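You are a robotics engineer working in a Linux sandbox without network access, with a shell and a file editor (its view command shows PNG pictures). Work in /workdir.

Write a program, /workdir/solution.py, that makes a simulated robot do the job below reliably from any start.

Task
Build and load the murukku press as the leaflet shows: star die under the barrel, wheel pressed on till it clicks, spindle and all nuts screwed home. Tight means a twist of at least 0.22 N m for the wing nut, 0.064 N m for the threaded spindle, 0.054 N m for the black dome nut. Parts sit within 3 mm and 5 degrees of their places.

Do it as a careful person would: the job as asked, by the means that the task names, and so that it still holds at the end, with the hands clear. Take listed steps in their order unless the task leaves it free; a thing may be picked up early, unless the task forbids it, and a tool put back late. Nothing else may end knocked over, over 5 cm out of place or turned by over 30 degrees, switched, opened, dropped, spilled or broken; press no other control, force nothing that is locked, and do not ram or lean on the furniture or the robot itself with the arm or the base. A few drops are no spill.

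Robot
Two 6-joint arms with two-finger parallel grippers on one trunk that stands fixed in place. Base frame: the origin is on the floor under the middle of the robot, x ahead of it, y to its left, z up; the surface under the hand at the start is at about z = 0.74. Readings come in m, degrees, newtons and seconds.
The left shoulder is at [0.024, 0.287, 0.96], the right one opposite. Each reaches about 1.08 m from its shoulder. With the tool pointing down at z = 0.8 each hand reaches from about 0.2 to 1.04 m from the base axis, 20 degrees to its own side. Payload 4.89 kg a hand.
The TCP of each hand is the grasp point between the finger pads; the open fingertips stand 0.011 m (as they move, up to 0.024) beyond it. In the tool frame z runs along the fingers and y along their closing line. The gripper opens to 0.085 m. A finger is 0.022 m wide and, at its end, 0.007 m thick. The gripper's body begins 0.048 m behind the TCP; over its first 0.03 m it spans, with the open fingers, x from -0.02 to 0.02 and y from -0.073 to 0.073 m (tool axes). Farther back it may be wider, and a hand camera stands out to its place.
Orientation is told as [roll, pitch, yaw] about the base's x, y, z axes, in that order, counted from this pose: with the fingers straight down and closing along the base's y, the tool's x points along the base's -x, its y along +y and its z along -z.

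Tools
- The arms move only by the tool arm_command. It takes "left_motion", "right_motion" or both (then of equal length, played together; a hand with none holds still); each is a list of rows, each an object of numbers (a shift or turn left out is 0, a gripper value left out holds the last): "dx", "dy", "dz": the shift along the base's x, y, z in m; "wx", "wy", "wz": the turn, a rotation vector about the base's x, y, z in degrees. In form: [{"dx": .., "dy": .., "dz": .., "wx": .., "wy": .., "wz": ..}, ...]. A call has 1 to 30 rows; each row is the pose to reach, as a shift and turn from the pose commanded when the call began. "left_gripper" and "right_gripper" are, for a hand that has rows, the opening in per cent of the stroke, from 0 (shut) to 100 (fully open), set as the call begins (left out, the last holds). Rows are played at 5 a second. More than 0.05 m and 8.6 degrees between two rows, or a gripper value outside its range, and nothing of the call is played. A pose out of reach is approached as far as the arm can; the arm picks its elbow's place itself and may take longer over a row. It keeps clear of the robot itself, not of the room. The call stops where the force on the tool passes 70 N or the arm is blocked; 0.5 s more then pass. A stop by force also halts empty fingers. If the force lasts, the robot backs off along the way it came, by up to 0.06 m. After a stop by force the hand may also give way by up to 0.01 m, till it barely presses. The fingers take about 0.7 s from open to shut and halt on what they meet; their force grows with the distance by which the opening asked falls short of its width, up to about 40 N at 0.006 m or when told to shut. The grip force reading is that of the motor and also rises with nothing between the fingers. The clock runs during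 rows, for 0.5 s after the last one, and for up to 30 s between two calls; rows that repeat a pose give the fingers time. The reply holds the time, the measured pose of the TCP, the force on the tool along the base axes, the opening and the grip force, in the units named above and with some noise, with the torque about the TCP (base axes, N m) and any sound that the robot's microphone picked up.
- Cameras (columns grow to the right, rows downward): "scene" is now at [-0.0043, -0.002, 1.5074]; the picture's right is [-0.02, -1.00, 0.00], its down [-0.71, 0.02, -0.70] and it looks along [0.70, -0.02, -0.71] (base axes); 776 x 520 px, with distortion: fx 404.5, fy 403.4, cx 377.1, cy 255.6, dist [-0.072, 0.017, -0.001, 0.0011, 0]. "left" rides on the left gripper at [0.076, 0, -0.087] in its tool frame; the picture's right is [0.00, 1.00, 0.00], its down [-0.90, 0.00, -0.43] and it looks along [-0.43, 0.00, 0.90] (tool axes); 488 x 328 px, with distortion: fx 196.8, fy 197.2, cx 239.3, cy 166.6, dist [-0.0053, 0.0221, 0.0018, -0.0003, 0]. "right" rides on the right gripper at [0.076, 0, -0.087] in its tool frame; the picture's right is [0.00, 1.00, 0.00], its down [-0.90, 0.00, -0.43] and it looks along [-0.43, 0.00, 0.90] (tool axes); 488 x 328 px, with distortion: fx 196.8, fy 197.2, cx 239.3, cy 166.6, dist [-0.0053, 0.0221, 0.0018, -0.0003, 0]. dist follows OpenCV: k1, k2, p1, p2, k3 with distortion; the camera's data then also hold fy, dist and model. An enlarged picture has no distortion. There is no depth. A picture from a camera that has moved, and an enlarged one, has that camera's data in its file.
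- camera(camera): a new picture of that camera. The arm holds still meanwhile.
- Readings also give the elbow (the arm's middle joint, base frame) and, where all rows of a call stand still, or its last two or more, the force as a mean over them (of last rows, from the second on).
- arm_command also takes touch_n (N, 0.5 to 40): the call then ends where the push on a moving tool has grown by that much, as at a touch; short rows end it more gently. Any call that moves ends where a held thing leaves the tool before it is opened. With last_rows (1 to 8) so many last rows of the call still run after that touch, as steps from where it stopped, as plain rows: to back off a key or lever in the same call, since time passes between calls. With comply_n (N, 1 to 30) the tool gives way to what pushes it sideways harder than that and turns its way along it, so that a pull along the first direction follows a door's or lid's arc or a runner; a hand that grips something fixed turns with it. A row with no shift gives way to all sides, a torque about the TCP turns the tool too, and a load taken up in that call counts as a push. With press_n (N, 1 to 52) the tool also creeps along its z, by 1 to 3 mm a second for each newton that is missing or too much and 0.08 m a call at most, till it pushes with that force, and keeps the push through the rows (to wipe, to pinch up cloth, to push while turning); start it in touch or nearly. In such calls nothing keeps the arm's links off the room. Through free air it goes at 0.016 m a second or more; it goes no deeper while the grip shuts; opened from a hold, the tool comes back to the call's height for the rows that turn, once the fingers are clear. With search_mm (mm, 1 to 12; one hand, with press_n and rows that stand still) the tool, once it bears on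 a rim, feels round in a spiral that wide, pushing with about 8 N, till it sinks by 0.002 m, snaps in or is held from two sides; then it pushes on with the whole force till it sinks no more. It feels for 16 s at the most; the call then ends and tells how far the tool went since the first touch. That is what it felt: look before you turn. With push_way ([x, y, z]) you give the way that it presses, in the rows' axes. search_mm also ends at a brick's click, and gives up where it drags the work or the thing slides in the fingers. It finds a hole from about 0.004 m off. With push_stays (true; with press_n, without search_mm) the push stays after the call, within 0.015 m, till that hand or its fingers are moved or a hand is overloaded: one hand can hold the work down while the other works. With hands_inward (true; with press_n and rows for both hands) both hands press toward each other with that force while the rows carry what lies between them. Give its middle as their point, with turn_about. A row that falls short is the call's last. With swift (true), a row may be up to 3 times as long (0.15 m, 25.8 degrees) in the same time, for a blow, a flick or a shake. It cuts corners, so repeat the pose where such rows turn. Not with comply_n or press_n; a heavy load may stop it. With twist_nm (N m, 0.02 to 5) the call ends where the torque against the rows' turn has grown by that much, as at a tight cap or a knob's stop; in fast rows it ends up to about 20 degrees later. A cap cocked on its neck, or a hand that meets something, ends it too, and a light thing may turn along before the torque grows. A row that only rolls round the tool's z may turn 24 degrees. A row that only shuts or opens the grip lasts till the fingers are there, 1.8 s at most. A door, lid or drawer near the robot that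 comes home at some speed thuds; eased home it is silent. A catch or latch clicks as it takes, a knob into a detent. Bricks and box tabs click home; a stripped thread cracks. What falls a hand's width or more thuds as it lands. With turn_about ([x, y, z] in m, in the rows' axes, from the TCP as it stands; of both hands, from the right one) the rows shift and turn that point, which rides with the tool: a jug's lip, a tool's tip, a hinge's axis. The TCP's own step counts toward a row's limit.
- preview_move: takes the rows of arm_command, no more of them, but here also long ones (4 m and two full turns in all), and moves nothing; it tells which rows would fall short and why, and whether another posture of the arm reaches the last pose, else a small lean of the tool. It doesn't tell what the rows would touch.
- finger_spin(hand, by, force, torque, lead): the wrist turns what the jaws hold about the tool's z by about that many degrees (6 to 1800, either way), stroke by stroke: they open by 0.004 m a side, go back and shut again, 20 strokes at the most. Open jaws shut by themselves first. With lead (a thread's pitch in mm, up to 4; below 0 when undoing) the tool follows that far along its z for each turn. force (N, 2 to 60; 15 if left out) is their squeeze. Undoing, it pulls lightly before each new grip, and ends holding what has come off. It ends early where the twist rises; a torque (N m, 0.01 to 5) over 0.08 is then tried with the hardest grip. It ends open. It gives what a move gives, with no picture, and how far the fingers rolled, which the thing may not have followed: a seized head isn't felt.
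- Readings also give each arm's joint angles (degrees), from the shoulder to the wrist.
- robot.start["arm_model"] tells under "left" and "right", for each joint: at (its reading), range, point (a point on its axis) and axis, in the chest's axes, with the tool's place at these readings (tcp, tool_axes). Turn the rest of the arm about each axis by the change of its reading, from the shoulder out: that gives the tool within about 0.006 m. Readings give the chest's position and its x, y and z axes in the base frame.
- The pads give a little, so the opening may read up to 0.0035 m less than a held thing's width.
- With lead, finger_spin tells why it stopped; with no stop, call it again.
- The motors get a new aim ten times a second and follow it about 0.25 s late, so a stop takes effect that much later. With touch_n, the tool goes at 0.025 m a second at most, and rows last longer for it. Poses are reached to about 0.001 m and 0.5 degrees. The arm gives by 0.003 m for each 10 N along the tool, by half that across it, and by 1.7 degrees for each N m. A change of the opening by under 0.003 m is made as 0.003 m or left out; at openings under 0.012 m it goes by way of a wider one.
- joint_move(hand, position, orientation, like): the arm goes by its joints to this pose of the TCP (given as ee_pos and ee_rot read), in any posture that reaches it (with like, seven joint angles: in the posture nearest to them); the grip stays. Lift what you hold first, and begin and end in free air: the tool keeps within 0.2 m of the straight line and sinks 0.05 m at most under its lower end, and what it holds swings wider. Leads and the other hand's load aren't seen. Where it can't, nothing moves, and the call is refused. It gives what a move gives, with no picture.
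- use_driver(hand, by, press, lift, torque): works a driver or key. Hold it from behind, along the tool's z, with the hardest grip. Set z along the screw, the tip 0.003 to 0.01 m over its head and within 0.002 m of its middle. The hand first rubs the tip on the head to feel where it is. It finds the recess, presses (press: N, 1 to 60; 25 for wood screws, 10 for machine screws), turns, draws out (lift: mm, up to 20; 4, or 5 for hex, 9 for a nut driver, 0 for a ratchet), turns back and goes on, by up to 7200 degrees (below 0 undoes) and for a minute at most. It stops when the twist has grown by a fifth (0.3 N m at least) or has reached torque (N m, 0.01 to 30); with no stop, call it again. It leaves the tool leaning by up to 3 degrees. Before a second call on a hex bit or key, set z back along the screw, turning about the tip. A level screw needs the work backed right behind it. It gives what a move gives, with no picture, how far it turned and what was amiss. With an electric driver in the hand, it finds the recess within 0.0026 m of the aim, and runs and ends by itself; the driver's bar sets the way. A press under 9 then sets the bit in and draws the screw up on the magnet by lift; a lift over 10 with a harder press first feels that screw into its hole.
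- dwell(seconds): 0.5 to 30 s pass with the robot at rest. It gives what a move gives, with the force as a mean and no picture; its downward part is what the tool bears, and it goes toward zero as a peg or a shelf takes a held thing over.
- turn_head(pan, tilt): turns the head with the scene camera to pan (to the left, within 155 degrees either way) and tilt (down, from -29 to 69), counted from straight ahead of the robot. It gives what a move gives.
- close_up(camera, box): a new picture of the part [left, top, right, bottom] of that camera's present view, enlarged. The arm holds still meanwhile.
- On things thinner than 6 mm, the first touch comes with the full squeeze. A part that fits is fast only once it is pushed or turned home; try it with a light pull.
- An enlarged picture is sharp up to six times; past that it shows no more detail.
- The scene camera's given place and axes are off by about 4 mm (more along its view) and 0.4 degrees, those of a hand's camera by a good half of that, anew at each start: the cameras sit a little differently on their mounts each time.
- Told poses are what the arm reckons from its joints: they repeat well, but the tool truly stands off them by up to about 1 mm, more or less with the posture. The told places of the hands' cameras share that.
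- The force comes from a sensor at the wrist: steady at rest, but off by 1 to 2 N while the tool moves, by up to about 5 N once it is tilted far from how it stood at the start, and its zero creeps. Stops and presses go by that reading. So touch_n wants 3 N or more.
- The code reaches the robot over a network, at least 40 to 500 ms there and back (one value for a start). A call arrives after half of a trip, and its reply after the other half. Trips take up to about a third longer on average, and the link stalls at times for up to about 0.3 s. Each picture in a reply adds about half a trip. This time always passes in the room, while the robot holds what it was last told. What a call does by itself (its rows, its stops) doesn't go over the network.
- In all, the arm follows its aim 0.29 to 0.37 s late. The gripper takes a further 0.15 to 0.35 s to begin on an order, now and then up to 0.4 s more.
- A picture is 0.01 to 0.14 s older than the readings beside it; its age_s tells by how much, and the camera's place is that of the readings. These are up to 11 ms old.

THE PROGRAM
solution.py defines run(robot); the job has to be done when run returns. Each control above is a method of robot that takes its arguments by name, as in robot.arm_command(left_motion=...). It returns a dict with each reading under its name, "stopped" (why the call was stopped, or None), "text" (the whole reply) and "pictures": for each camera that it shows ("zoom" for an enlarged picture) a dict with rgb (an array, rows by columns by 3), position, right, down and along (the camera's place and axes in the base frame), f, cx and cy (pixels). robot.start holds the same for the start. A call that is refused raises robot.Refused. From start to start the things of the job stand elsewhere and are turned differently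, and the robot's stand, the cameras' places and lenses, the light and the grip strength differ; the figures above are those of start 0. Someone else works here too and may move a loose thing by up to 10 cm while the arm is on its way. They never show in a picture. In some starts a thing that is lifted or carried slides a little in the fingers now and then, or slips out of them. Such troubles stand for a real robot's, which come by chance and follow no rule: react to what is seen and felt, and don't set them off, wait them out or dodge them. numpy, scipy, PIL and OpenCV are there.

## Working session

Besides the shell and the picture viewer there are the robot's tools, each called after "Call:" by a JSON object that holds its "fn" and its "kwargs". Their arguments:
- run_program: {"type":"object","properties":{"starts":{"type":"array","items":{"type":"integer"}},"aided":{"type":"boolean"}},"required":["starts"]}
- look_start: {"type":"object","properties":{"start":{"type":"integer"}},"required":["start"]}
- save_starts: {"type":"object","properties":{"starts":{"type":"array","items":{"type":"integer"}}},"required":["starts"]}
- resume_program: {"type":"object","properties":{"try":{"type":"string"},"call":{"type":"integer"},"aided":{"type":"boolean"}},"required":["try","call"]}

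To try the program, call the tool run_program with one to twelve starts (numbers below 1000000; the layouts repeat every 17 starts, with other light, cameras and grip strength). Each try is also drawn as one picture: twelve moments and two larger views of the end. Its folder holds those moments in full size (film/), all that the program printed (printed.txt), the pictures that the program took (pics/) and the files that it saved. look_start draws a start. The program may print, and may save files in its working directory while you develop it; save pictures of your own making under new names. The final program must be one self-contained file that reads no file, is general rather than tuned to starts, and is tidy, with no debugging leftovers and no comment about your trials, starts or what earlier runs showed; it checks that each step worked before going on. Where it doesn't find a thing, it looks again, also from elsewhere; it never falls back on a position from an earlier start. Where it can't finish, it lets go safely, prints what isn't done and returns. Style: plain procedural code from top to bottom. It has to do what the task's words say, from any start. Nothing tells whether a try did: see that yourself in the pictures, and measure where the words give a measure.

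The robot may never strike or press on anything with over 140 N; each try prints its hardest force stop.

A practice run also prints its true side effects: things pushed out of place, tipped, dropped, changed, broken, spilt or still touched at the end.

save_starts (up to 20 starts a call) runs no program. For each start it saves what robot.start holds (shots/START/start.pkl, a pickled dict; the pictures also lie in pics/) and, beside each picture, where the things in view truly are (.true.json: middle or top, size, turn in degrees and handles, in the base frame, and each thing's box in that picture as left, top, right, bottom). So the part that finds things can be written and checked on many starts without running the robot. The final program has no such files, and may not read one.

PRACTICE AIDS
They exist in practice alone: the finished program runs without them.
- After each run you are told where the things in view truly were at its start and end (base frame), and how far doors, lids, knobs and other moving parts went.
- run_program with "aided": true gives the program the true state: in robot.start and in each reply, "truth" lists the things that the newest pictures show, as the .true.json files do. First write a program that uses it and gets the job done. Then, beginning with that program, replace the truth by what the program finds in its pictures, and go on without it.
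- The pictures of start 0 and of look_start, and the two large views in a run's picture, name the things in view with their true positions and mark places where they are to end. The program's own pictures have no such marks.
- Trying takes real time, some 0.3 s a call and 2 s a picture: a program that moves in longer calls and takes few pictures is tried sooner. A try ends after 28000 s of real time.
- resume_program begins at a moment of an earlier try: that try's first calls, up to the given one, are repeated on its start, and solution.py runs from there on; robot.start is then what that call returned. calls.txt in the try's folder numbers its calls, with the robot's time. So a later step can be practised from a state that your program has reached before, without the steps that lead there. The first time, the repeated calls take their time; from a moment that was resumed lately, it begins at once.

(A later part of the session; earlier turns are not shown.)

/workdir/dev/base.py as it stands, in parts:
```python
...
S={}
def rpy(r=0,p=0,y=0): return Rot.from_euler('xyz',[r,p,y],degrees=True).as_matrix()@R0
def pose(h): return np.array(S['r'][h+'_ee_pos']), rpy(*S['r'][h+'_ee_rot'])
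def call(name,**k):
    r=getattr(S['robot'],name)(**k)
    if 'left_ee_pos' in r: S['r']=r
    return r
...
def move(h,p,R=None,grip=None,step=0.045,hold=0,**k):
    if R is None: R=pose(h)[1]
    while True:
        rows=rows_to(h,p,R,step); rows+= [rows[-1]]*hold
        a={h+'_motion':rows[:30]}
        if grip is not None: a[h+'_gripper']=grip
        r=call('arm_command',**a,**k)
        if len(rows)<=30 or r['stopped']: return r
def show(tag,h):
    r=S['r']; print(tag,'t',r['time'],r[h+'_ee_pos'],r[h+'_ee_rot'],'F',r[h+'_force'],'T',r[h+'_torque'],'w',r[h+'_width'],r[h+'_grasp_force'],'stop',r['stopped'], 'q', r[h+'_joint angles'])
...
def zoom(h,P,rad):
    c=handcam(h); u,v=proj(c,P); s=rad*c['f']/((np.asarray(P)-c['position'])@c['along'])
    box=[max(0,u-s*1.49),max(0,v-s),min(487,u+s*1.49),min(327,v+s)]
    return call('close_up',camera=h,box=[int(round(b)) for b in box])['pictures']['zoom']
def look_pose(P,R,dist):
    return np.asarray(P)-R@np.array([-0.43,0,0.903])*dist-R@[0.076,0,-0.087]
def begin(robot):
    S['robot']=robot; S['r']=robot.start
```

```bash
cd /workdir; ls runs/004_start0; head -8 runs/004_start0/printed.txt; cat > dev/mont.py <<'EOF'
import cv2,numpy as np
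def mont(ims,names=None,cols=3,path='/workdir/v/m.png',size=None):
    ims=[np.ascontiguousarray(i) for i in ims]
    if size: ims=[cv2.resize(i,size,interpolation=cv2.INTER_AREA if i.shape[1]>size[0] else cv2.INTER_CUBIC) for i in ims]
    H=max(i.shape[0] for i in ims); W=max(i.shape[1] for i in ims)
    out=np.zeros((H*((len(ims)+cols-1)//cols),W*cols,3),np.uint8)
    for k,i in enumerate(ims):
        i=i.copy()
        if i.ndim==2: i=np.dstack([i]*3)
        if names: cv2.putText(i,str(names[k]),(4,14),0,0.5,(255,255,0),1)
        out[k//cols*H:k//cols*H+i.shape[0],k%cols*W:k%cols*W+i.shape[1]]=i
    cv2.imwrite(path,out[:,:,::-1])
EOF
cat > /tmp/t.py <<'EOF'
import pickle,sys; sys.path.insert(0,'/workdir/dev')
from mont import mont
d=pickle.load(open('/workdir/runs/004_start0/survey.pkl','rb'))
k=list(d)
for n in k: print(n,d[n]['rgb'].shape,d[n]['f'],end=';')
mont([d[n]['rgb'] for n in k[:12]],k[:12],3,'/workdir/v/m1.png')
mont([d[n]['rgb'] for n in k[12:24]],k[12:24],3,'/workdir/v/m2.png')
mont([d[n]['rgb'] for n in k[24:]],k[24:],3,'/workdir/v/m3.png')
EOF
python3 /tmp/t.py
```

```text
calls.txt
film
film.png
pics
printed.txt
solution.py
survey.pkl
wing1 t 4.2 [0.6319, -0.3186, 0.9087] [-0.1, 25.5, 0.0] F [-0.8, 0.6, 1.1] T [-0.09, -0.21, 0.06] w 0.0853 0.0 stop None q [-2.7, 31.1, 0.0, 82.0, 87.6, 91.3, -2.5]
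0.9750449657440186 0.47486281394958496
wing1 t 6.4 [0.5171, -0.3181, 0.8867] [0.1, -20.0, 0.0] F [1.5, 1.0, -0.7] T [-0.11, 0.16, -0.07] w 0.0853 0.0 stop None q [-5.0, 3.1, 0.0, 137.8, 160.9, 88.2, -4.7]
0.950735330581665 0.7649152278900146
wheel t 8.5 [0.6277, -0.1815, 0.9102] [0.0, 25.3, 0.0] F [-0.8, 0.1, 1.3] T [-0.04, -0.2, 0.03] w 0.0853 0.0 stop None q [8.7, 34.7, 0.0, 76.0, 85.6, 86.3, 7.9]
0.9484028816223145 0.4880106449127197
wheel t 10.6 [0.5131, -0.182, 0.8875] [0.0, -19.6, 0.0] F [1.4, 0.7, -0.9] T [-0.08, 0.15, -0.05] w 0.0853 0.1 stop None q [15.0, 9.4, 0.0, 129.7, 158.1, 95.0, 14.2]
1.0301527976989746 0.4855797290802002
wing10 (327, 488, 3) 1699.8;wing11 (327, 488, 3) 1699.8;wheel0 (327, 488, 3) 883.9;wheel1 (327, 488, 3) 883.9;star0 (327, 488, 3) 1174.2;star1 (327, 488, 3) 1172.6;dome0 (327, 488, 3) 1699.8;dome1 (327, 488, 3) 1682.7;washer0 (327, 488, 3) 2131.4;washer1 (327, 488, 3) 2131.4;spindle0 (327, 488, 3) 839.2;spindle1 (327, 488, 3) 849.0;die20 (327, 488, 3) 1055.2;die21 (327, 488, 3) 1066.7;tube0 (327, 488, 3) 1391.7;tube1 (327, 488, 3) 1433.9;fingers_open (328, 488, 3) 196.8;fingers_shut (328, 488, 3) 196.8;barrel0 (327, 488, 3) 913.5;barrel1 (327, 488, 3) 913.5;dough0 (327, 488, 3) 1290.7;dough1 (327, 488, 3) 1314.4;pan0 (327, 488, 3) 607.3;pan1 (327, 488, 3) 611.0;die10 (327, 488, 3) 1266.1;die11 (327, 488, 3) 1278.8;bridge0 (327, 488, 3) 761.7;bridge1 (327, 488, 3) 767.6;piston0 (327, 488, 3) 1682.7;piston1 (327, 488, 3) 1682.7;base0 (327, 488, 3) 463.9;base1 (327, 488, 3) 507.9;base2 (327, 488, 3) 505.3;
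```

View /workdir/v/m1.png

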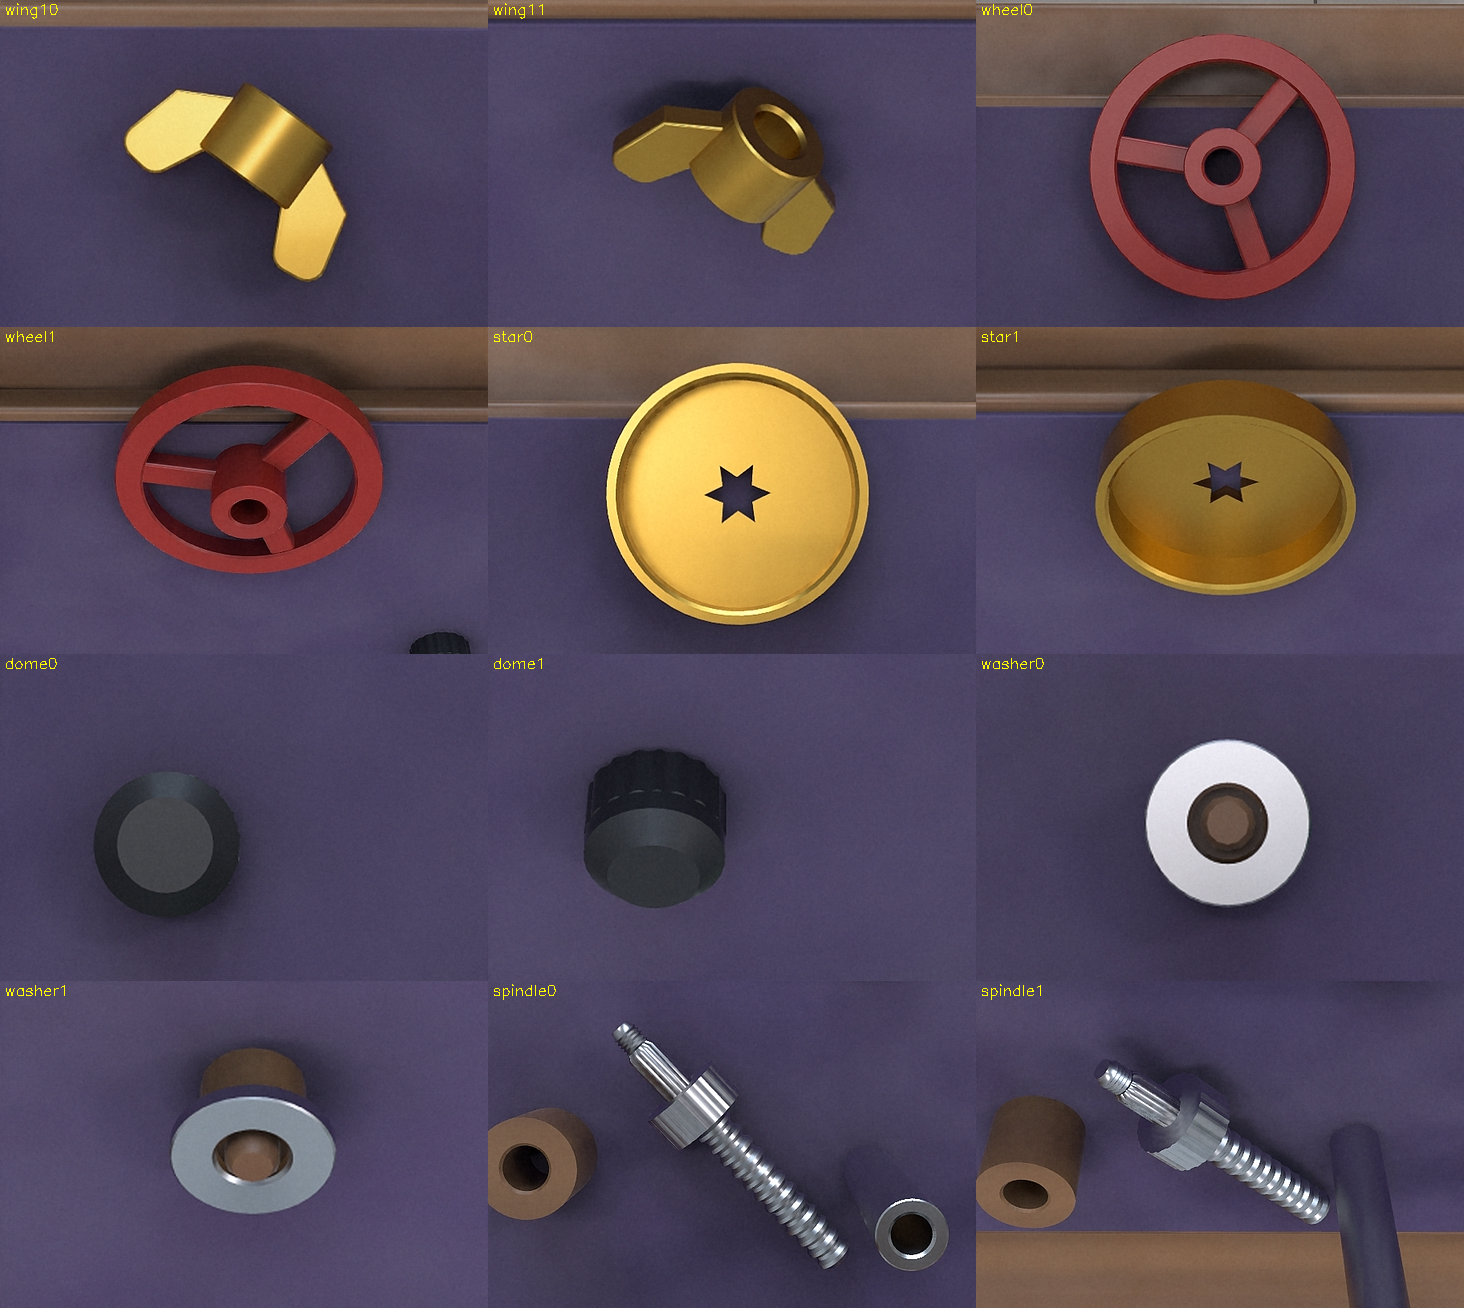

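View /workdir/v/m2.png

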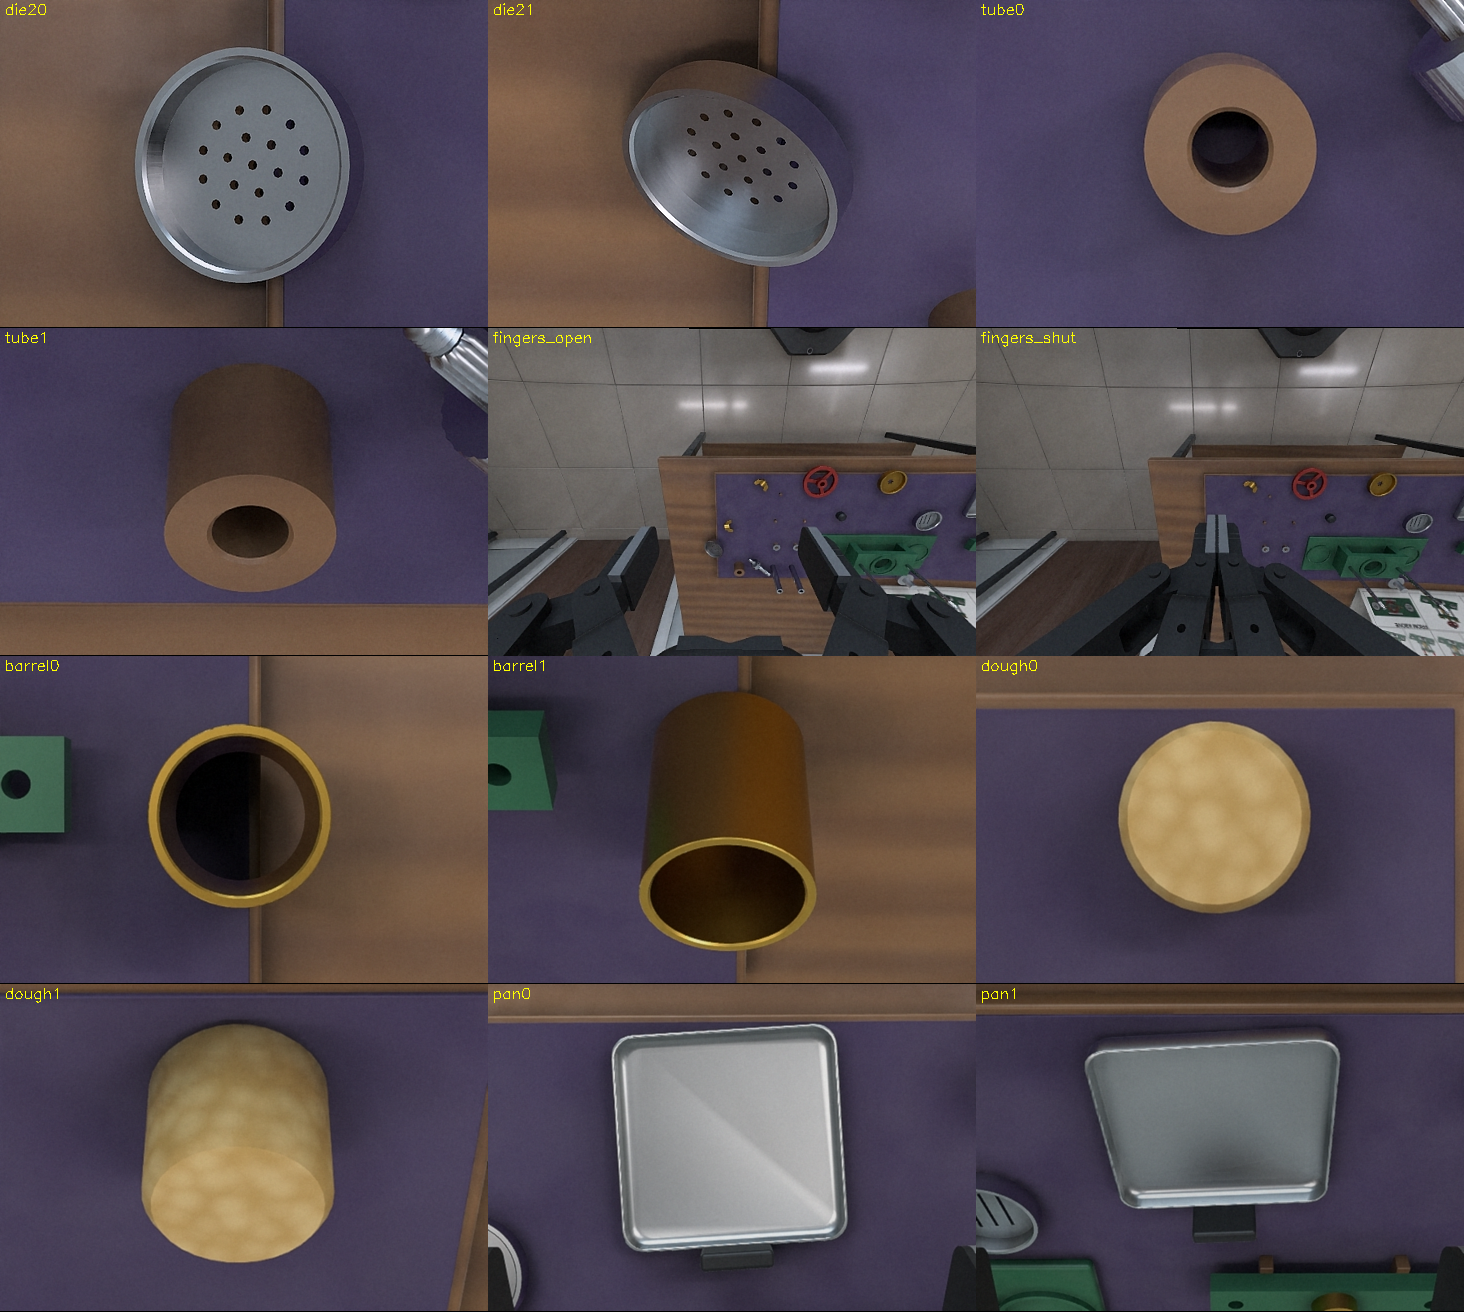

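View /workdir/v/m3.png

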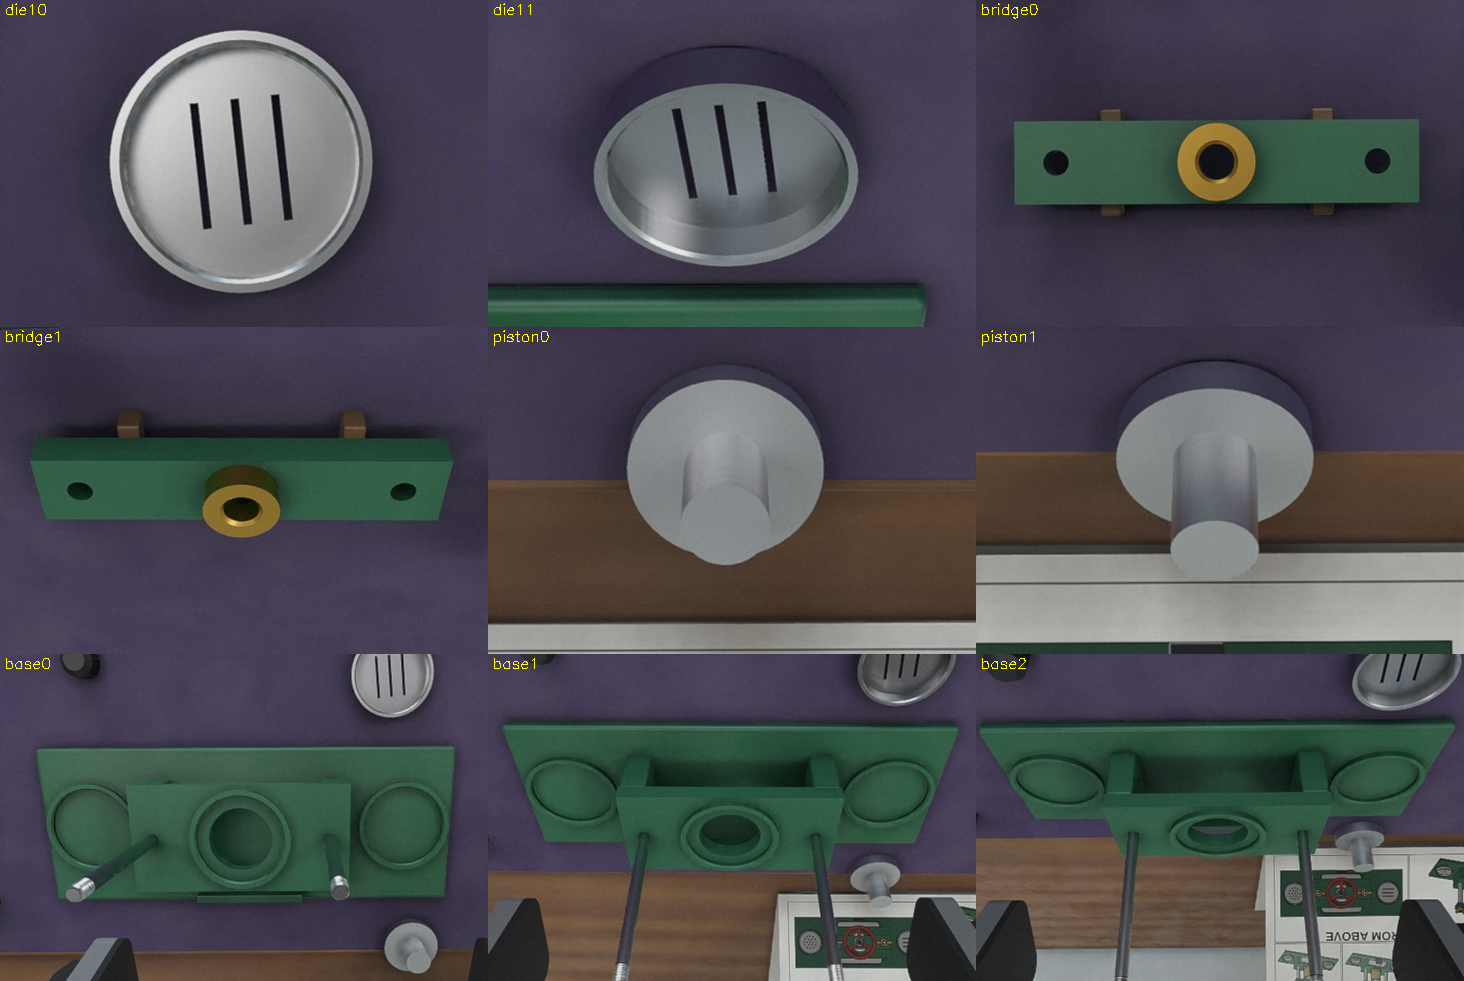

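```bash
cd /workdir; cat > /tmp/t.py <<'EOF'
import pickle,sys,json,numpy as np
np.set_printoptions(precision=4,suppress=True)
d=pickle.load(open('/workdir/runs/004_start0/survey.pkl','rb'))
def ray(c,u,v):
    r=np.array(c['along'])+np.array(c['right'])*(u-c['cx'])/c['f']+np.array(c['down'])*(v-c['cy'])/c['f']; return np.array(c['position']),r/np.linalg.norm(r)
def tri(*obs):
    A=np.zeros((3,3));b=np.zeros(3)
    for c,u,v in obs:
        p,r=ray(c,u,v);M=np.eye(3)-np.outer(r,r);A+=M;b+=M@p
    return np.linalg.solve(A,b)
sc=json.load(open('/workdir/runs/003_start0/pics/008_zoom.json'))
b0,b1,b2=d['base0'],d['base1'],d['base2']
print('stud L top',tri((sc,260,62),(b0,340,889-654)))
print('stud R top',tri((sc,531,61),(b0,75,893-654)))
print('ring centre',tri((b0,240,839-654),(b1,730-488,837-654),(b2,1218-976,833-654)))
print('plate front right',tri((b0,37,749-654),(b1,503-488,727-654),(b2,980-976,726-654)))
print('plate front left',tri((b0,454,747-654),(b1,958-488,728-654),(b2,1454-976,724-654)))
print('table front right',tri((b0,127,786-654),(b1,617-488,799-654),(b2,1103-976,807-654)))
print('table front left',tri((b0,350,783-654),(b1,843-488,799-654),(b2,1332-976,806-654)))
print('side ring',tri((b0,403,825-654),(b1,889-488,793-654),(b2,1376-976,779-654)))
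for s in (0,1,5):
  st=pickle.load(open(f'/workdir/shots/{s}/start.pkl','rb'))
  for h in ('left','right'):
    m=st['arm_model'][h]; P=np.array(m['point']); A=np.array(m['axis'])
    print(h,m['at'],'links',[round(float(np.linalg.norm(np.cross(P[j]-P[i],A[1]))),4) for i,j in ((0,1),(1,3),(3,4),(4,5))],'lat',(P-P[0])@A[1],(np.array(m['tcp'])-P[0])@A[1], P[6]-P[5], np.array(m['tcp'])-P[6])
EOF
python3 /tmp/t.py
```

```text
stud L top [0.8025 0.0596 0.9144]
stud R top [ 0.8017 -0.0552  0.9161]
ring centre [ 0.8036 -0.0012  0.8051]
plate front right [ 0.7467 -0.1533  0.7578]
plate front left [0.7457 0.1503 0.7581]
table front right [ 0.7687 -0.0731  0.8048]
table front left [0.767  0.0705 0.8055]
side ring [0.8026 0.1157 0.7612]
left [15.2, 6.05, 0.0, 91.75, 97.86, 89.98, 15.25] links [0.0, 0.425, 0.392, 0.0] lat [ 0.    -0.138 -0.138 -0.007 -0.007 -0.134 -0.134] -0.13407542 [ 0.0966 -0.0263 -0.0999] [ 0.0001 -0.0001 -0.142 ]
right [-15.21, 3.41, 0.0, 91.59, 95.0, 89.99, -15.22] links [0.0, 0.425, 0.3921, 0.0] lat [0.    0.138 0.138 0.007 0.007 0.134 0.134] 0.13398966999999995 [ 0.0965 -0.0262 -0.1   ] [ 0.     0.    -0.142]
left [12.33, 3.99, 0.0, 99.01, 103.0, 90.0, 12.36] links [0.0, 0.425, 0.3919, 0.0] lat [ 0.     -0.138  -0.138  -0.007  -0.007  -0.134  -0.1339] -0.13392672999999997 [ 0.0977 -0.0213 -0.1   ] [ 0.     0.    -0.142]
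right [-10.84, 19.05, 0.0, 83.92, 103.01, 89.99, -10.86] links [0.0001, 0.425, 0.3919, 0.0] lat [0.    0.138 0.138 0.007 0.007 0.134 0.134] 0.13401477999999997 [ 0.0983 -0.0188 -0.0999] [ 0.0001  0.     -0.1421]
left [10.02, 0.89, 0.0, 98.33, 99.25, 89.99, 10.02] links [0.0, 0.425, 0.3921, 0.0] lat [ 0.     -0.138  -0.138  -0.0071 -0.007  -0.134  -0.1341] -0.13406071999999997 [ 0.0985 -0.0175 -0.1   ] [ 0.     0.    -0.142]
right [6.82, -2.39, 0.0, 100.93, 98.57, 89.97, 6.84] links [0.0, 0.425, 0.392, 0.0] lat [0.    0.138 0.138 0.007 0.007 0.134 0.134] 0.13410305999999997 [ 0.0994  0.0119 -0.1   ] [ 0.      0.0001 -0.142 ]
```

```bash
cd /workdir; mkdir -p src
cat > src/a_geom.py <<'EOF'
import itertools

import cv2
import numpy as np
from scipy.spatial.transform import Rotation

# ---------------------------------------------------------------- frames

MM = 0.001
X, Y, Z = np.eye(3)
HANDS = ("left", "right")
DOWN = np.diag([-1.0, 1.0, -1.0, 1.0])
MIRROR = np.diag([1.0, -1.0, 1.0, 1.0])


def shift(x=0.0, y=0.0, z=0.0):
    T = np.eye(4)
    T[:3, 3] = x, y, z
    return T


def turn(axis, degrees=1.0):
    T = np.eye(4)
    T[:3, :3] = cv2.Rodrigues(np.radians(degrees) * np.asarray(axis, float))[0]
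    return T


def inverse(T):
    out = np.eye(4)
    out[:3, :3] = T[:3, :3].T
    out[:3, 3] = -T[:3, :3].T @ T[:3, 3]
    return out


def apply(T, points):
    return np.asarray(points) @ T[:3, :3].T + T[:3, 3]


def unit(v):
    return v / np.maximum(np.linalg.norm(v, axis=-1, keepdims=True), 1e-12)


def angle(a, b):
    return np.degrees(np.arctan2(np.linalg.norm(np.cross(a, b)), np.dot(a, b)))


def heading(v):
    return np.degrees(np.arctan2(v[1], v[0]))


def wrap(degrees, period=360):
    return (degrees + period / 2) % period - period / 2


def turn_between(A, B):
    """The rotation vector, in degrees, that turns frame A into frame B."""
    return Rotation.from_matrix(B[:3, :3] @ A[:3, :3].T).as_rotvec(degrees=True)


def turned_about(T, point, axis, degrees=1.0):
    return shift(*point) @ turn(axis, degrees) @ shift(*-np.asarray(point)) @ T


def moved_to(T, point):
    return shift(*(np.asarray(point) - T[:3, 3])) @ T


def aligned(T, old, new):
    """T, turned about its origin by the least turn that takes direction old to new."""
    axis = np.cross(old, new)
    if np.linalg.norm(axis) < 1e-9:
        axis = np.cross(old, [0.6, 0.48, 0.64])
    return turned_about(T, T[:3, 3], unit(axis), angle(old, new))


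# ---------------------------------------------------------------- arms

SHOULDER = np.array([0.06, -0.42, 0.96])
UPPER_ARM, FOREARM, WRIST_SIDE, WRIST_AHEAD, TOOL_LENGTH = 0.425, 0.392, 0.134, 0.1, 0.242
JOINT_LOW = np.array([-100, -60, 9, -30, 15, -171])
JOINT_HIGH = np.array([100, 108, 158, 240, 165, 171])


def sided(hand, T):
    """The left arm is the right one's mirror image."""
    return MIRROR @ T @ MIRROR if hand == "left" else T


def arm_frames(hand, q):
    """Frames at shoulder, elbow, first wrist joint, wrist centre and TCP."""
    shoulder = shift(*SHOULDER) @ turn(Z, q[0]) @ turn(Y, q[1])
    elbow = shoulder @ shift(z=UPPER_ARM) @ turn(Y, q[2])
    wrist = elbow @ shift(z=FOREARM) @ turn(Y, -q[3])
    centre = wrist @ shift(WRIST_AHEAD, WRIST_SIDE) @ turn(X, 90 - q[4])
    tcp = centre @ turn(Z, -q[5]) @ DOWN @ shift(z=TOOL_LENGTH)
    return [sided(hand, T) for T in (shoulder, elbow, wrist, centre, tcp)]


def joints_for(hand, tool):
    """Joint angles for a tool pose with the elbow up, or None if it is out of reach."""
    T = sided(hand, tool)
    w = T[:3, 3] - TOOL_LENGTH * T[:3, 2] - SHOULDER
    radius = np.hypot(w[0], w[1])
    if radius < 0.25:
        return None
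    q1 = heading(w) - np.degrees(np.arcsin(WRIST_SIDE / radius))
    plane = turn(Z, -q1)[:3, :3]
    w, R = plane @ w, plane @ T[:3, :3]
    pitch = np.arctan2(-R[0, 2], -R[2, 2])
    ahead, up = w[0] - WRIST_AHEAD * np.cos(pitch), w[2] + WRIST_AHEAD * np.sin(pitch)
    cosine = (ahead ** 2 + up ** 2 - UPPER_ARM ** 2 - FOREARM ** 2) / (2 * UPPER_ARM * FOREARM)
    if abs(cosine) > 1:
        return None
    q3 = np.arccos(cosine)
    q2 = np.arctan2(ahead, up) - np.arctan2(FOREARM * np.sin(q3), UPPER_ARM + FOREARM * cosine)
    rest = turn(Y, -np.degrees(pitch))[:3, :3] @ R @ DOWN[:3, :3]
    q5 = np.pi / 2 - np.arctan2(-rest[1, 2], rest[2, 2])
    q6 = np.arctan2(rest[0, 1], rest[0, 0])
    q = np.r_[q1, np.degrees([q2, q3, q2 + q3 - pitch, q5, q6])]
    return q if np.all(q > JOINT_LOW) and np.all(q < JOINT_HIGH) else None


EOF
cat > /tmp/t.py <<'EOF'
import sys,re,ast; sys.path.insert(0,'/workdir/src')
from a_geom import *
np.set_printoptions(precision=4,suppress=True)
import time
for l in open('/workdir/runs/004_start0/printed.txt'):
    if ' q ' not in l: continue
    v=[ast.literal_eval(x) for x in re.findall(r'\[[^\]]*\]',l)]
    h='left' if l.split()[0] in ('barrel','dough','pan','die1','bridge','piston','base') else 'right'
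    T=np.eye(4); T[:3,:3]=Rotation.from_euler('xyz',v[1],degrees=True).as_matrix(); T=shift(*v[0])@T@DOWN
    q=np.delete(v[-1],2)
    F=arm_frames(h,q)[-1]; qi=joints_for(h,T)
    if l[0] in 'bw': print(h,(F[:3,3]-T[:3,3])*1000,turn_between(F,T),None if qi is None else (qi-q).round(1))
t=time.time()
for i in range(1000): joints_for(h,T)
print(time.time()-t)
EOF
python3 /tmp/t.py
```

```text
right [-0.2766  0.2954 -0.0032] [ 0.006  -0.0307 -0.0729] [-0.  0. -0.  0. -0.  0.]
right [0.4465 0.2122 0.3765] [0.0141 0.0774 0.0028] [-0. -0.  0. -0. -0. -0.]
right [-0.445  -0.3394 -0.4617] [ 0.0241 -0.0537  0.0185] [ 0.   0.  -0.1 -0.  -0.  -0. ]
right [-0.2182  0.2406  0.1106] [0.0014 0.0234 0.0375] [-0.1  0.  -0.  -0.  -0.  -0.1]
right [ 0.0898  0.0278 -0.2111] [-0.0097  0.0192 -0.0019] [ 0.   0.  -0.1 -0.1  0.   0. ]
right [-0.2329 -0.2758 -0.306 ] [ 0.0298 -0.0846 -0.0264] [ 0.  -0.  -0.   0.1 -0.   0.1]
left [-0.01    0.5144 -0.6074] [-0.0409  0.0063 -0.0926] [ 0.   0.  -0.1 -0.1 -0.  -0.1]
left [-0.1775 -0.288  -0.8243] [-0.065  -0.0452  0.047 ] [-0.1 -0.1 -0.  -0.1 -0.1  0. ]
left [-0.2964 -0.3398 -0.1351] [ 0.0303 -0.1017 -0.039 ] [-0.  -0.   0.1  0.1  0.  -0. ]
left [ 0.2538 -0.62    0.5259] [0.0711 0.1087 0.0822] [-0.   0.   0.  -0.1  0.1  0. ]
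left [ 0.1575  0.1133 -0.5379] [-0.0561 -0.0831  0.0534] None
left [-0.1298 -0.2961  0.3479] [-0.0096  0.0002  0.0561] [-0.  0.  0.  0.  0.  0.]
left [ 0.6654  0.1808 -0.1512] [ 0.0267 -0.0317 -0.042 ] [ 0.1 -0.   0.1  0.   0.  -0. ]
0.041394948959350586
```

```bash
cd /workdir; cat dev/base.py > solution.py; cat >> solution.py <<'EOF'
def run(robot):
    begin(robot)
    out={}
    def shot(h,name,box):
        p=call('close_up',camera=h,box=box)['pictures']['zoom']; p['tool']=pose(h); p['w']=S['r'][h+'_width']; out[name]=p
    def z(h,name,P,rad):
        p=zoom(h,P,rad); p['tool']=pose(h); p['w']=S['r'][h+'_width']; out[name]=p
    for h in ('left','right'):
        move(h,pose(h)[0],hold=1)
        shot(h,h+'_fa',[95,185,215,265]); shot(h,h+'_fb',[270,185,390,265])
        move(h,pose(h)[0],grip=0,hold=5); show('shut',h)
        shot(h,h+'_fc',[180,170,300,250])
        move(h,pose(h)[0],grip=50,hold=5); show('half',h)
        shot(h,h+'_fd',[150,150,330,270])
        move(h,pose(h)[0],grip=100,hold=5); show('open',h)
    # settling
    move('right',[0.7,-0.3,1.0],rpy(0,0,30)); show('m','right')
    for i in range(3): call('dwell',seconds=0.5); show('d','right')
    for i in range(3): move('right',[0.7,-0.3,1.0],rpy(0,0,30),hold=1); show('c','right')
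    for i in range(3): move('right',pose('right')[0]+[0.0003,0,0],hold=1); show('s','right')
    for h,P,rad in (('right',[0.785,-0.2375,0.764],0.045),('left',[0.765,0.295,0.78],0.06)):
        k=0
        for d,pit,rol in ((0.24,0,0),(0.33,0,0),(0.25,15,0),(0.25,-20,0),(0.25,0,25),(0.25,0,-25)):
            for yaw in ((-150,-90,0,90,150) if pit==rol==0 else (0,)):
                R=rpy(rol,pit,yaw)
                if yaw==-150: move(h,pose(h)[0]*[1,1,0]+[0,0,1.0],rpy(0,0,-40))
                move(h,look_pose(P,R,d)+[0,0,0.03],R,hold=2); show('cal',h)
                z(h,f'{h}_cal{k}',P,rad); k+=1
            move(h,pose(h)[0],rpy(0,0,0))
    # look at each other
    move('left',[0.55,0.12,1.05],rpy(0,0,0))
    move('right',[0.55,-0.2,1.12],rpy(60,0,0)); 
    move('right',[0.55,-0.2,1.12],Rot.from_euler('x',64.5,degrees=True).as_matrix()@rpy(0,0,90)); show('side','right')
    z('right','g0',[0.55,0.12,1.14],0.15)
    move('left',[0.55,0.12,1.05],rpy(0,0,90)); z('right','g1',[0.55,0.12,1.14],0.15)
    move('left',[0.55,0.12,1.05],grip=0,hold=5); z('right','g2',[0.55,0.12,1.10],0.10)
    move('left',[0.55,0.12,1.05],grip=50,hold=5); z('right','g3',[0.55,0.12,1.10],0.10)
    move('left',[0.55,0.12,1.05],grip=100,hold=5); z('right','g4',[0.55,0.12,1.10],0.10)
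    move('left',[0.55,0.12,1.05],rpy(0,0,0),grip=0,hold=5); z('right','g5',[0.55,0.12,1.10],0.10)
    move('right',[0.55,-0.35,1.12],rpy(0,0,0))
    # fingertip length by touch
    for g in (0,25,50,100):
        move('left',[0.66,0.02,0.80],rpy(0,0,90),grip=g,hold=5)
        r=move('left',[0.66,0.02,0.755],step=0.003,touch_n=3); show('touch%d'%g,'left'); print(r['text'] if g==0 else '')
        call('dwell',seconds=0.5); show('after','left')
    move('left',[0.66,0.02,0.90])
    pickle.dump(out,open('cal.pkl','wb'))
EOF
```

```text
(no output)
```

Call:
{"fn": "run_program", "kwargs": {"starts": [0]}}

```text
start 0: the program ran to its end; ended at 214 s after 126 calls; force stops 0; side effects: none; picture: runs/005_start0/film.png
truly, at the start (base frame, m): catch pan middle [0.639, 0.227, 0.767], turned 93.0 degrees; brass star die middle [0.596, -0.018, 0.758], turned -88.0 degrees; spare steel die middle [0.699, 0.103, 0.758], turned 6.0 degrees; spare steel die middle [0.793, -0.435, 0.756], turned 137.0 degrees; brass barrel middle [0.775, 0.423, 0.783], turned -137.0 degrees; dough log middle [0.604, 0.371, 0.77], turned -42.0 degrees; piston middle [0.904, 0.127, 0.77], turned -93.0 degrees; green bridge bar middle [0.765, 0.295, 0.773], turned -90.0 degrees; pillar sleeve middle [0.865, -0.21, 0.794], turned -90.0 degrees; thick washer middle [0.785, -0.21, 0.763], turned -90.0 degrees; pillar sleeve middle [0.865, -0.265, 0.794], turned -90.0 degrees; thick washer middle [0.785, -0.265, 0.763], turned -90.0 degrees; wing nut middle [0.601, -0.318, 0.76], turned 54.0 degrees; wing nut middle [0.718, -0.395, 0.76], turned -171.0 degrees; threaded spindle middle [0.856, -0.307, 0.763], turned -17.0 degrees; red hand wheel middle [0.597, -0.182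, 0.761], turned -10.0 degrees
truly, at the end (base frame, m): catch pan middle [0.639, 0.227, 0.767], turned 93.0 degrees; brass star die middle [0.596, -0.018, 0.758], turned -88.0 degrees; spare steel die middle [0.699, 0.103, 0.758], turned 6.0 degrees; spare steel die middle [0.793, -0.435, 0.756], turned 138.0 degrees; brass barrel middle [0.775, 0.423, 0.783], turned -137.0 degrees; dough log middle [0.604, 0.371, 0.77], turned -42.0 degrees; piston middle [0.904, 0.127, 0.77], turned -93.0 degrees; green bridge bar middle [0.765, 0.295, 0.773], turned -90.0 degrees; pillar sleeve middle [0.865, -0.21, 0.794], turned -90.0 degrees; thick washer middle [0.785, -0.21, 0.763], turned -90.0 degrees; pillar sleeve middle [0.865, -0.265, 0.794], turned -90.0 degrees; thick washer middle [0.785, -0.265, 0.763], turned -90.0 degrees; wing nut middle [0.601, -0.318, 0.76], turned 54.0 degrees; wing nut middle [0.718, -0.395, 0.76], turned -171.0 degrees; threaded spindle middle [0.856, -0.307, 0.763], turned -17.0 degrees; red hand wheel middle [0.597, -0.182, 0.761], turned -10.0 degrees
_ee_rot: [0.3, 0.0, 89.8]
left_force: [0.3, 0.0, 1.6]
left_torque: [-0.03, -0.02, 0.01]
left_width: 0.0
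left_grasp_force: 29.0
left_joint angles: [22.9, 45.0, 0.0, 83.0, 127.8, 89.9, 112.7]
left_elbow: [0.3339, 0.2959, 1.26]
right_ee_pos: [0.5497, -0.3499, 1.1205]
right_ee_rot: [-0.1, -0.2, 0.2]
right_force: [0.5, 0.0, -0.1]
right_torque: [-0.01, 0.08, 0.01]
right_width: 0.0853
right_grasp_force: 0.1
right_joint angles: [-7.5, -2.2, 0.0, 95.4, 93.5, 90.1, -7.7]
right_elbow: [0.0449, -0.411, 1.3851]
left joints allow a turn about the tool's z of: [280.0, -60.0]
chest position: [-0.0001, 0.0001, 0.9599]
chest axes: [[1.0, 0.0, 0.0], [0.0, 1.0, 0.0], [0.0, 0.0, 1.0]]
head pan, tilt: [-1.4, 45.5]
stopped in row 11 (left hand): the force on the tool changed by as much as was asked; the commanded pose now lies on the row's line, as far along as the tool got
after t 194.1 [0.6598, 0.0202, 0.7765] [0.3, 0.0, 89.8] F [0.0, 0.4, 1.5] T [-0.06, -0.01, 0.01] w 0.0 28.9 stop None q [22.9, 45.0, 0.0, 83.0, 127.8, 89.9, 112.7]
touch25 t 199.0 [0.6604, 0.0196, 0.7768] [-0.2, 0.0, 90.3] F [-0.3, 0.1, 1.8] T [-0.01, -0.06, 0.01] w 0.0208 0.0 stop stopped in row 11 (left hand): the force on the tool changed by as much as was asked; the commanded pose now lies on the row's line, as far along as the tool got q [23.0, 44.9, 0.0, 83.3, 128.4, 90.0, 113.3]

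after t 200.1 [0.6603, 0.0196, 0.7769] [-0.2, 0.0, 90.3] F [-0.2, 0.1, 1.1] T [-0.01, -0.02, 0.01] w 0.0208 0.1 stop None q [23.0, 44.9, 0.0, 83.3, 128.4, 90.0, 113.3]
touch50 t 204.8 [0.6604, 0.02, 0.7748] [0.1, 0.1, 90.0] F [0.4, -0.3, 1.5] T [0.03, -0.06, 0.0] w 0.0432 0.5 stop stopped in row 11 (left hand): the force on the tool changed by as much as was asked; the commanded pose now lies on the row's line, as far along as the tool got q [22.9, 45.1, 0.0, 83.2, 128.3, 89.9, 112.9]

after t 205.9 [0.6602, 0.02, 0.7749] [0.1, 0.1, 89.9] F [0.0, -0.2, 1.2] T [0.01, -0.06, 0.01] w 0.0432 0.3 stop None q [22.9, 45.1, 0.0, 83.2, 128.2, 89.9, 112.9]
touch100 t 211.4 [0.6607, 0.0199, 0.7635] [0.0, 0.1, 89.9] F [0.4, -0.2, 1.9] T [0.03, -0.03, 0.0] w 0.0853 0.5 stop stopped in row 15 (left hand): the force on the tool changed by as much as was asked; the commanded pose now lies on the row's line, as far along as the tool got q [22.9, 46.1, 0.0, 83.4, 129.6, 89.9, 112.9]

after t 212.5 [0.6607, 0.02, 0.7636] [0.0, 0.1, 89.9] F [0.1, -0.1, 1.4] T [0.0, -0.05, 0.01] w 0.0848 0.6 stop None q [22.9, 46.1, 0.0, 83.5, 129.6, 89.9, 112.9]
```

```bash
cd /workdir; grep -E '^(shut|half|open|m |d |c |s |touch0)' runs/005_start0/printed.txt | cut -c1-150; cat > /tmp/t.py <<'EOF'
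import pickle,sys; sys.path.insert(0,'/workdir/dev')
from mont import mont
d=pickle.load(open('/workdir/runs/005_start0/cal.pkl','rb'))
k=['left_fa','left_fb','left_fc','right_fa','right_fb','right_fd']+['g%d'%i for i in range(6)]
mont([d[n]['rgb'] for n in k],k,3,'/workdir/v/m1.png')
EOF
python3 /tmp/t.py
```

```text
shut t 4.5 [0.5397, 0.1508, 1.0876] [0.0, 0.0, 0.0] F [0.2, -0.1, -0.1] T [0.01, 0.02, 0.0] w 0.0 21.9 stop None q [15.2, 6.1, 0.0, 91.8, 97.9, 90.0, 
half t 7.3 [0.5397, 0.1508, 1.0876] [0.0, 0.0, 0.0] F [0.1, 0.3, -0.1] T [-0.04, 0.01, 0.0] w 0.0432 0.0 stop None q [15.2, 6.1, 0.0, 91.7, 97.9, 90.0
open t 10.0 [0.5397, 0.1508, 1.0876] [0.0, 0.0, 0.0] F [-0.1, -0.1, -0.1] T [0.01, -0.01, 0.0] w 0.0853 0.2 stop None q [15.2, 6.1, 0.0, 91.8, 97.9, 9
shut t 14.4 [0.593, -0.4259, 1.1079] [0.0, 0.0, 0.0] F [0.2, 0.0, -0.1] T [0.0, 0.03, 0.0] w 0.0 32.1 stop None q [-15.2, 3.4, 0.0, 91.6, 95.0, 90.0, 
half t 17.2 [0.593, -0.4259, 1.1079] [0.0, 0.0, 0.0] F [-0.2, -0.1, -0.1] T [0.01, -0.04, 0.0] w 0.0432 0.1 stop None q [-15.2, 3.4, 0.0, 91.6, 95.0, 
open t 19.9 [0.593, -0.4259, 1.1079] [0.0, 0.0, 0.0] F [-0.3, 0.1, 0.0] T [-0.02, -0.04, 0.0] w 0.0853 0.0 stop None q [-15.2, 3.4, 0.0, 91.6, 95.0, 9
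m t 21.8 [0.6994, -0.2998, 0.9997] [0.0, 0.2, 30.1] F [0.1, 0.0, 0.2] T [-0.01, 0.01, 0.0] w 0.0853 0.0 stop None q [-1.2, 22.4, 0.0, 84.1, 106.2, 90.
d t 22.9 [0.6993, -0.2999, 0.9997] [-0.1, 0.1, 30.1] F [0.0, 0.2, 0.4] T [-0.04, 0.0, 0.0] w 0.0853 0.0 stop None q [-1.2, 22.3, 0.0, 84.2, 106.5, 90.
d t 24.0 [0.6993, -0.2999, 0.9997] [-0.1, 0.1, 30.1] F [0.0, 0.0, 0.4] T [-0.01, 0.0, 0.0] w 0.0853 0.2 stop None q [-1.2, 22.3, 0.0, 84.2, 106.5, 90.
d t 25.1 [0.6993, -0.2999, 0.9997] [-0.1, 0.1, 30.1] F [0.0, -0.1, 0.4] T [0.0, -0.01, -0.01] w 0.0853 0.2 stop None q [-1.2, 22.3, 0.0, 84.2, 106.5, 
c t 26.3 [0.7004, -0.3, 1.0007] [-0.1, 0.1, 30.1] F [0.2, -0.3, 0.4] T [0.03, 0.03, 0.0] w 0.0853 0.0 stop None q [-1.2, 22.4, 0.0, 84.0, 106.3, 90.1,
c t 27.5 [0.7005, -0.3, 0.9998] [0.4, -0.2, 29.6] F [0.3, 0.3, 0.1] T [-0.06, 0.04, 0.0] w 0.0853 0.1 stop None q [-1.4, 22.3, 0.0, 84.1, 106.4, 89.6,
c t 28.7 [0.6993, -0.2999, 0.9998] [-0.1, 0.1, 30.1] F [0.2, 0.3, 0.0] T [-0.04, 0.03, 0.0] w 0.0853 0.1 stop None q [-1.2, 22.3, 0.0, 84.2, 106.5, 90
s t 29.8 [0.7001, -0.3002, 0.9997] [-0.1, 0.1, 30.1] F [0.0, 0.5, 0.2] T [-0.07, -0.01, 0.0] w 0.0853 0.1 stop None q [-1.2, 22.4, 0.0, 84.1, 106.4, 9
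s t 31.0 [0.7, -0.3002, 0.9999] [-0.1, 0.1, 30.1] F [0.1, 0.6, 0.2] T [-0.09, 0.01, 0.0] w 0.0853 0.0 stop None q [-1.2, 22.4, 0.0, 84.1, 106.4, 90.1,
s t 32.2 [0.7, -0.3002, 0.9998] [-0.1, 0.1, 30.1] F [-0.1, 0.2, 0.2] T [-0.04, -0.02, 0.0] w 0.0853 0.0 stop None q [-1.2, 22.4, 0.0, 84.1, 106.4, 90.
touch0 t 193.0 [0.6598, 0.0202, 0.7764] [0.3, 0.0, 89.8] F [0.3, 0.0, 1.6] T [-0.03, -0.02, 0.01] w 0.0 29.0 stop stopped in row 11 (left hand): the f
```

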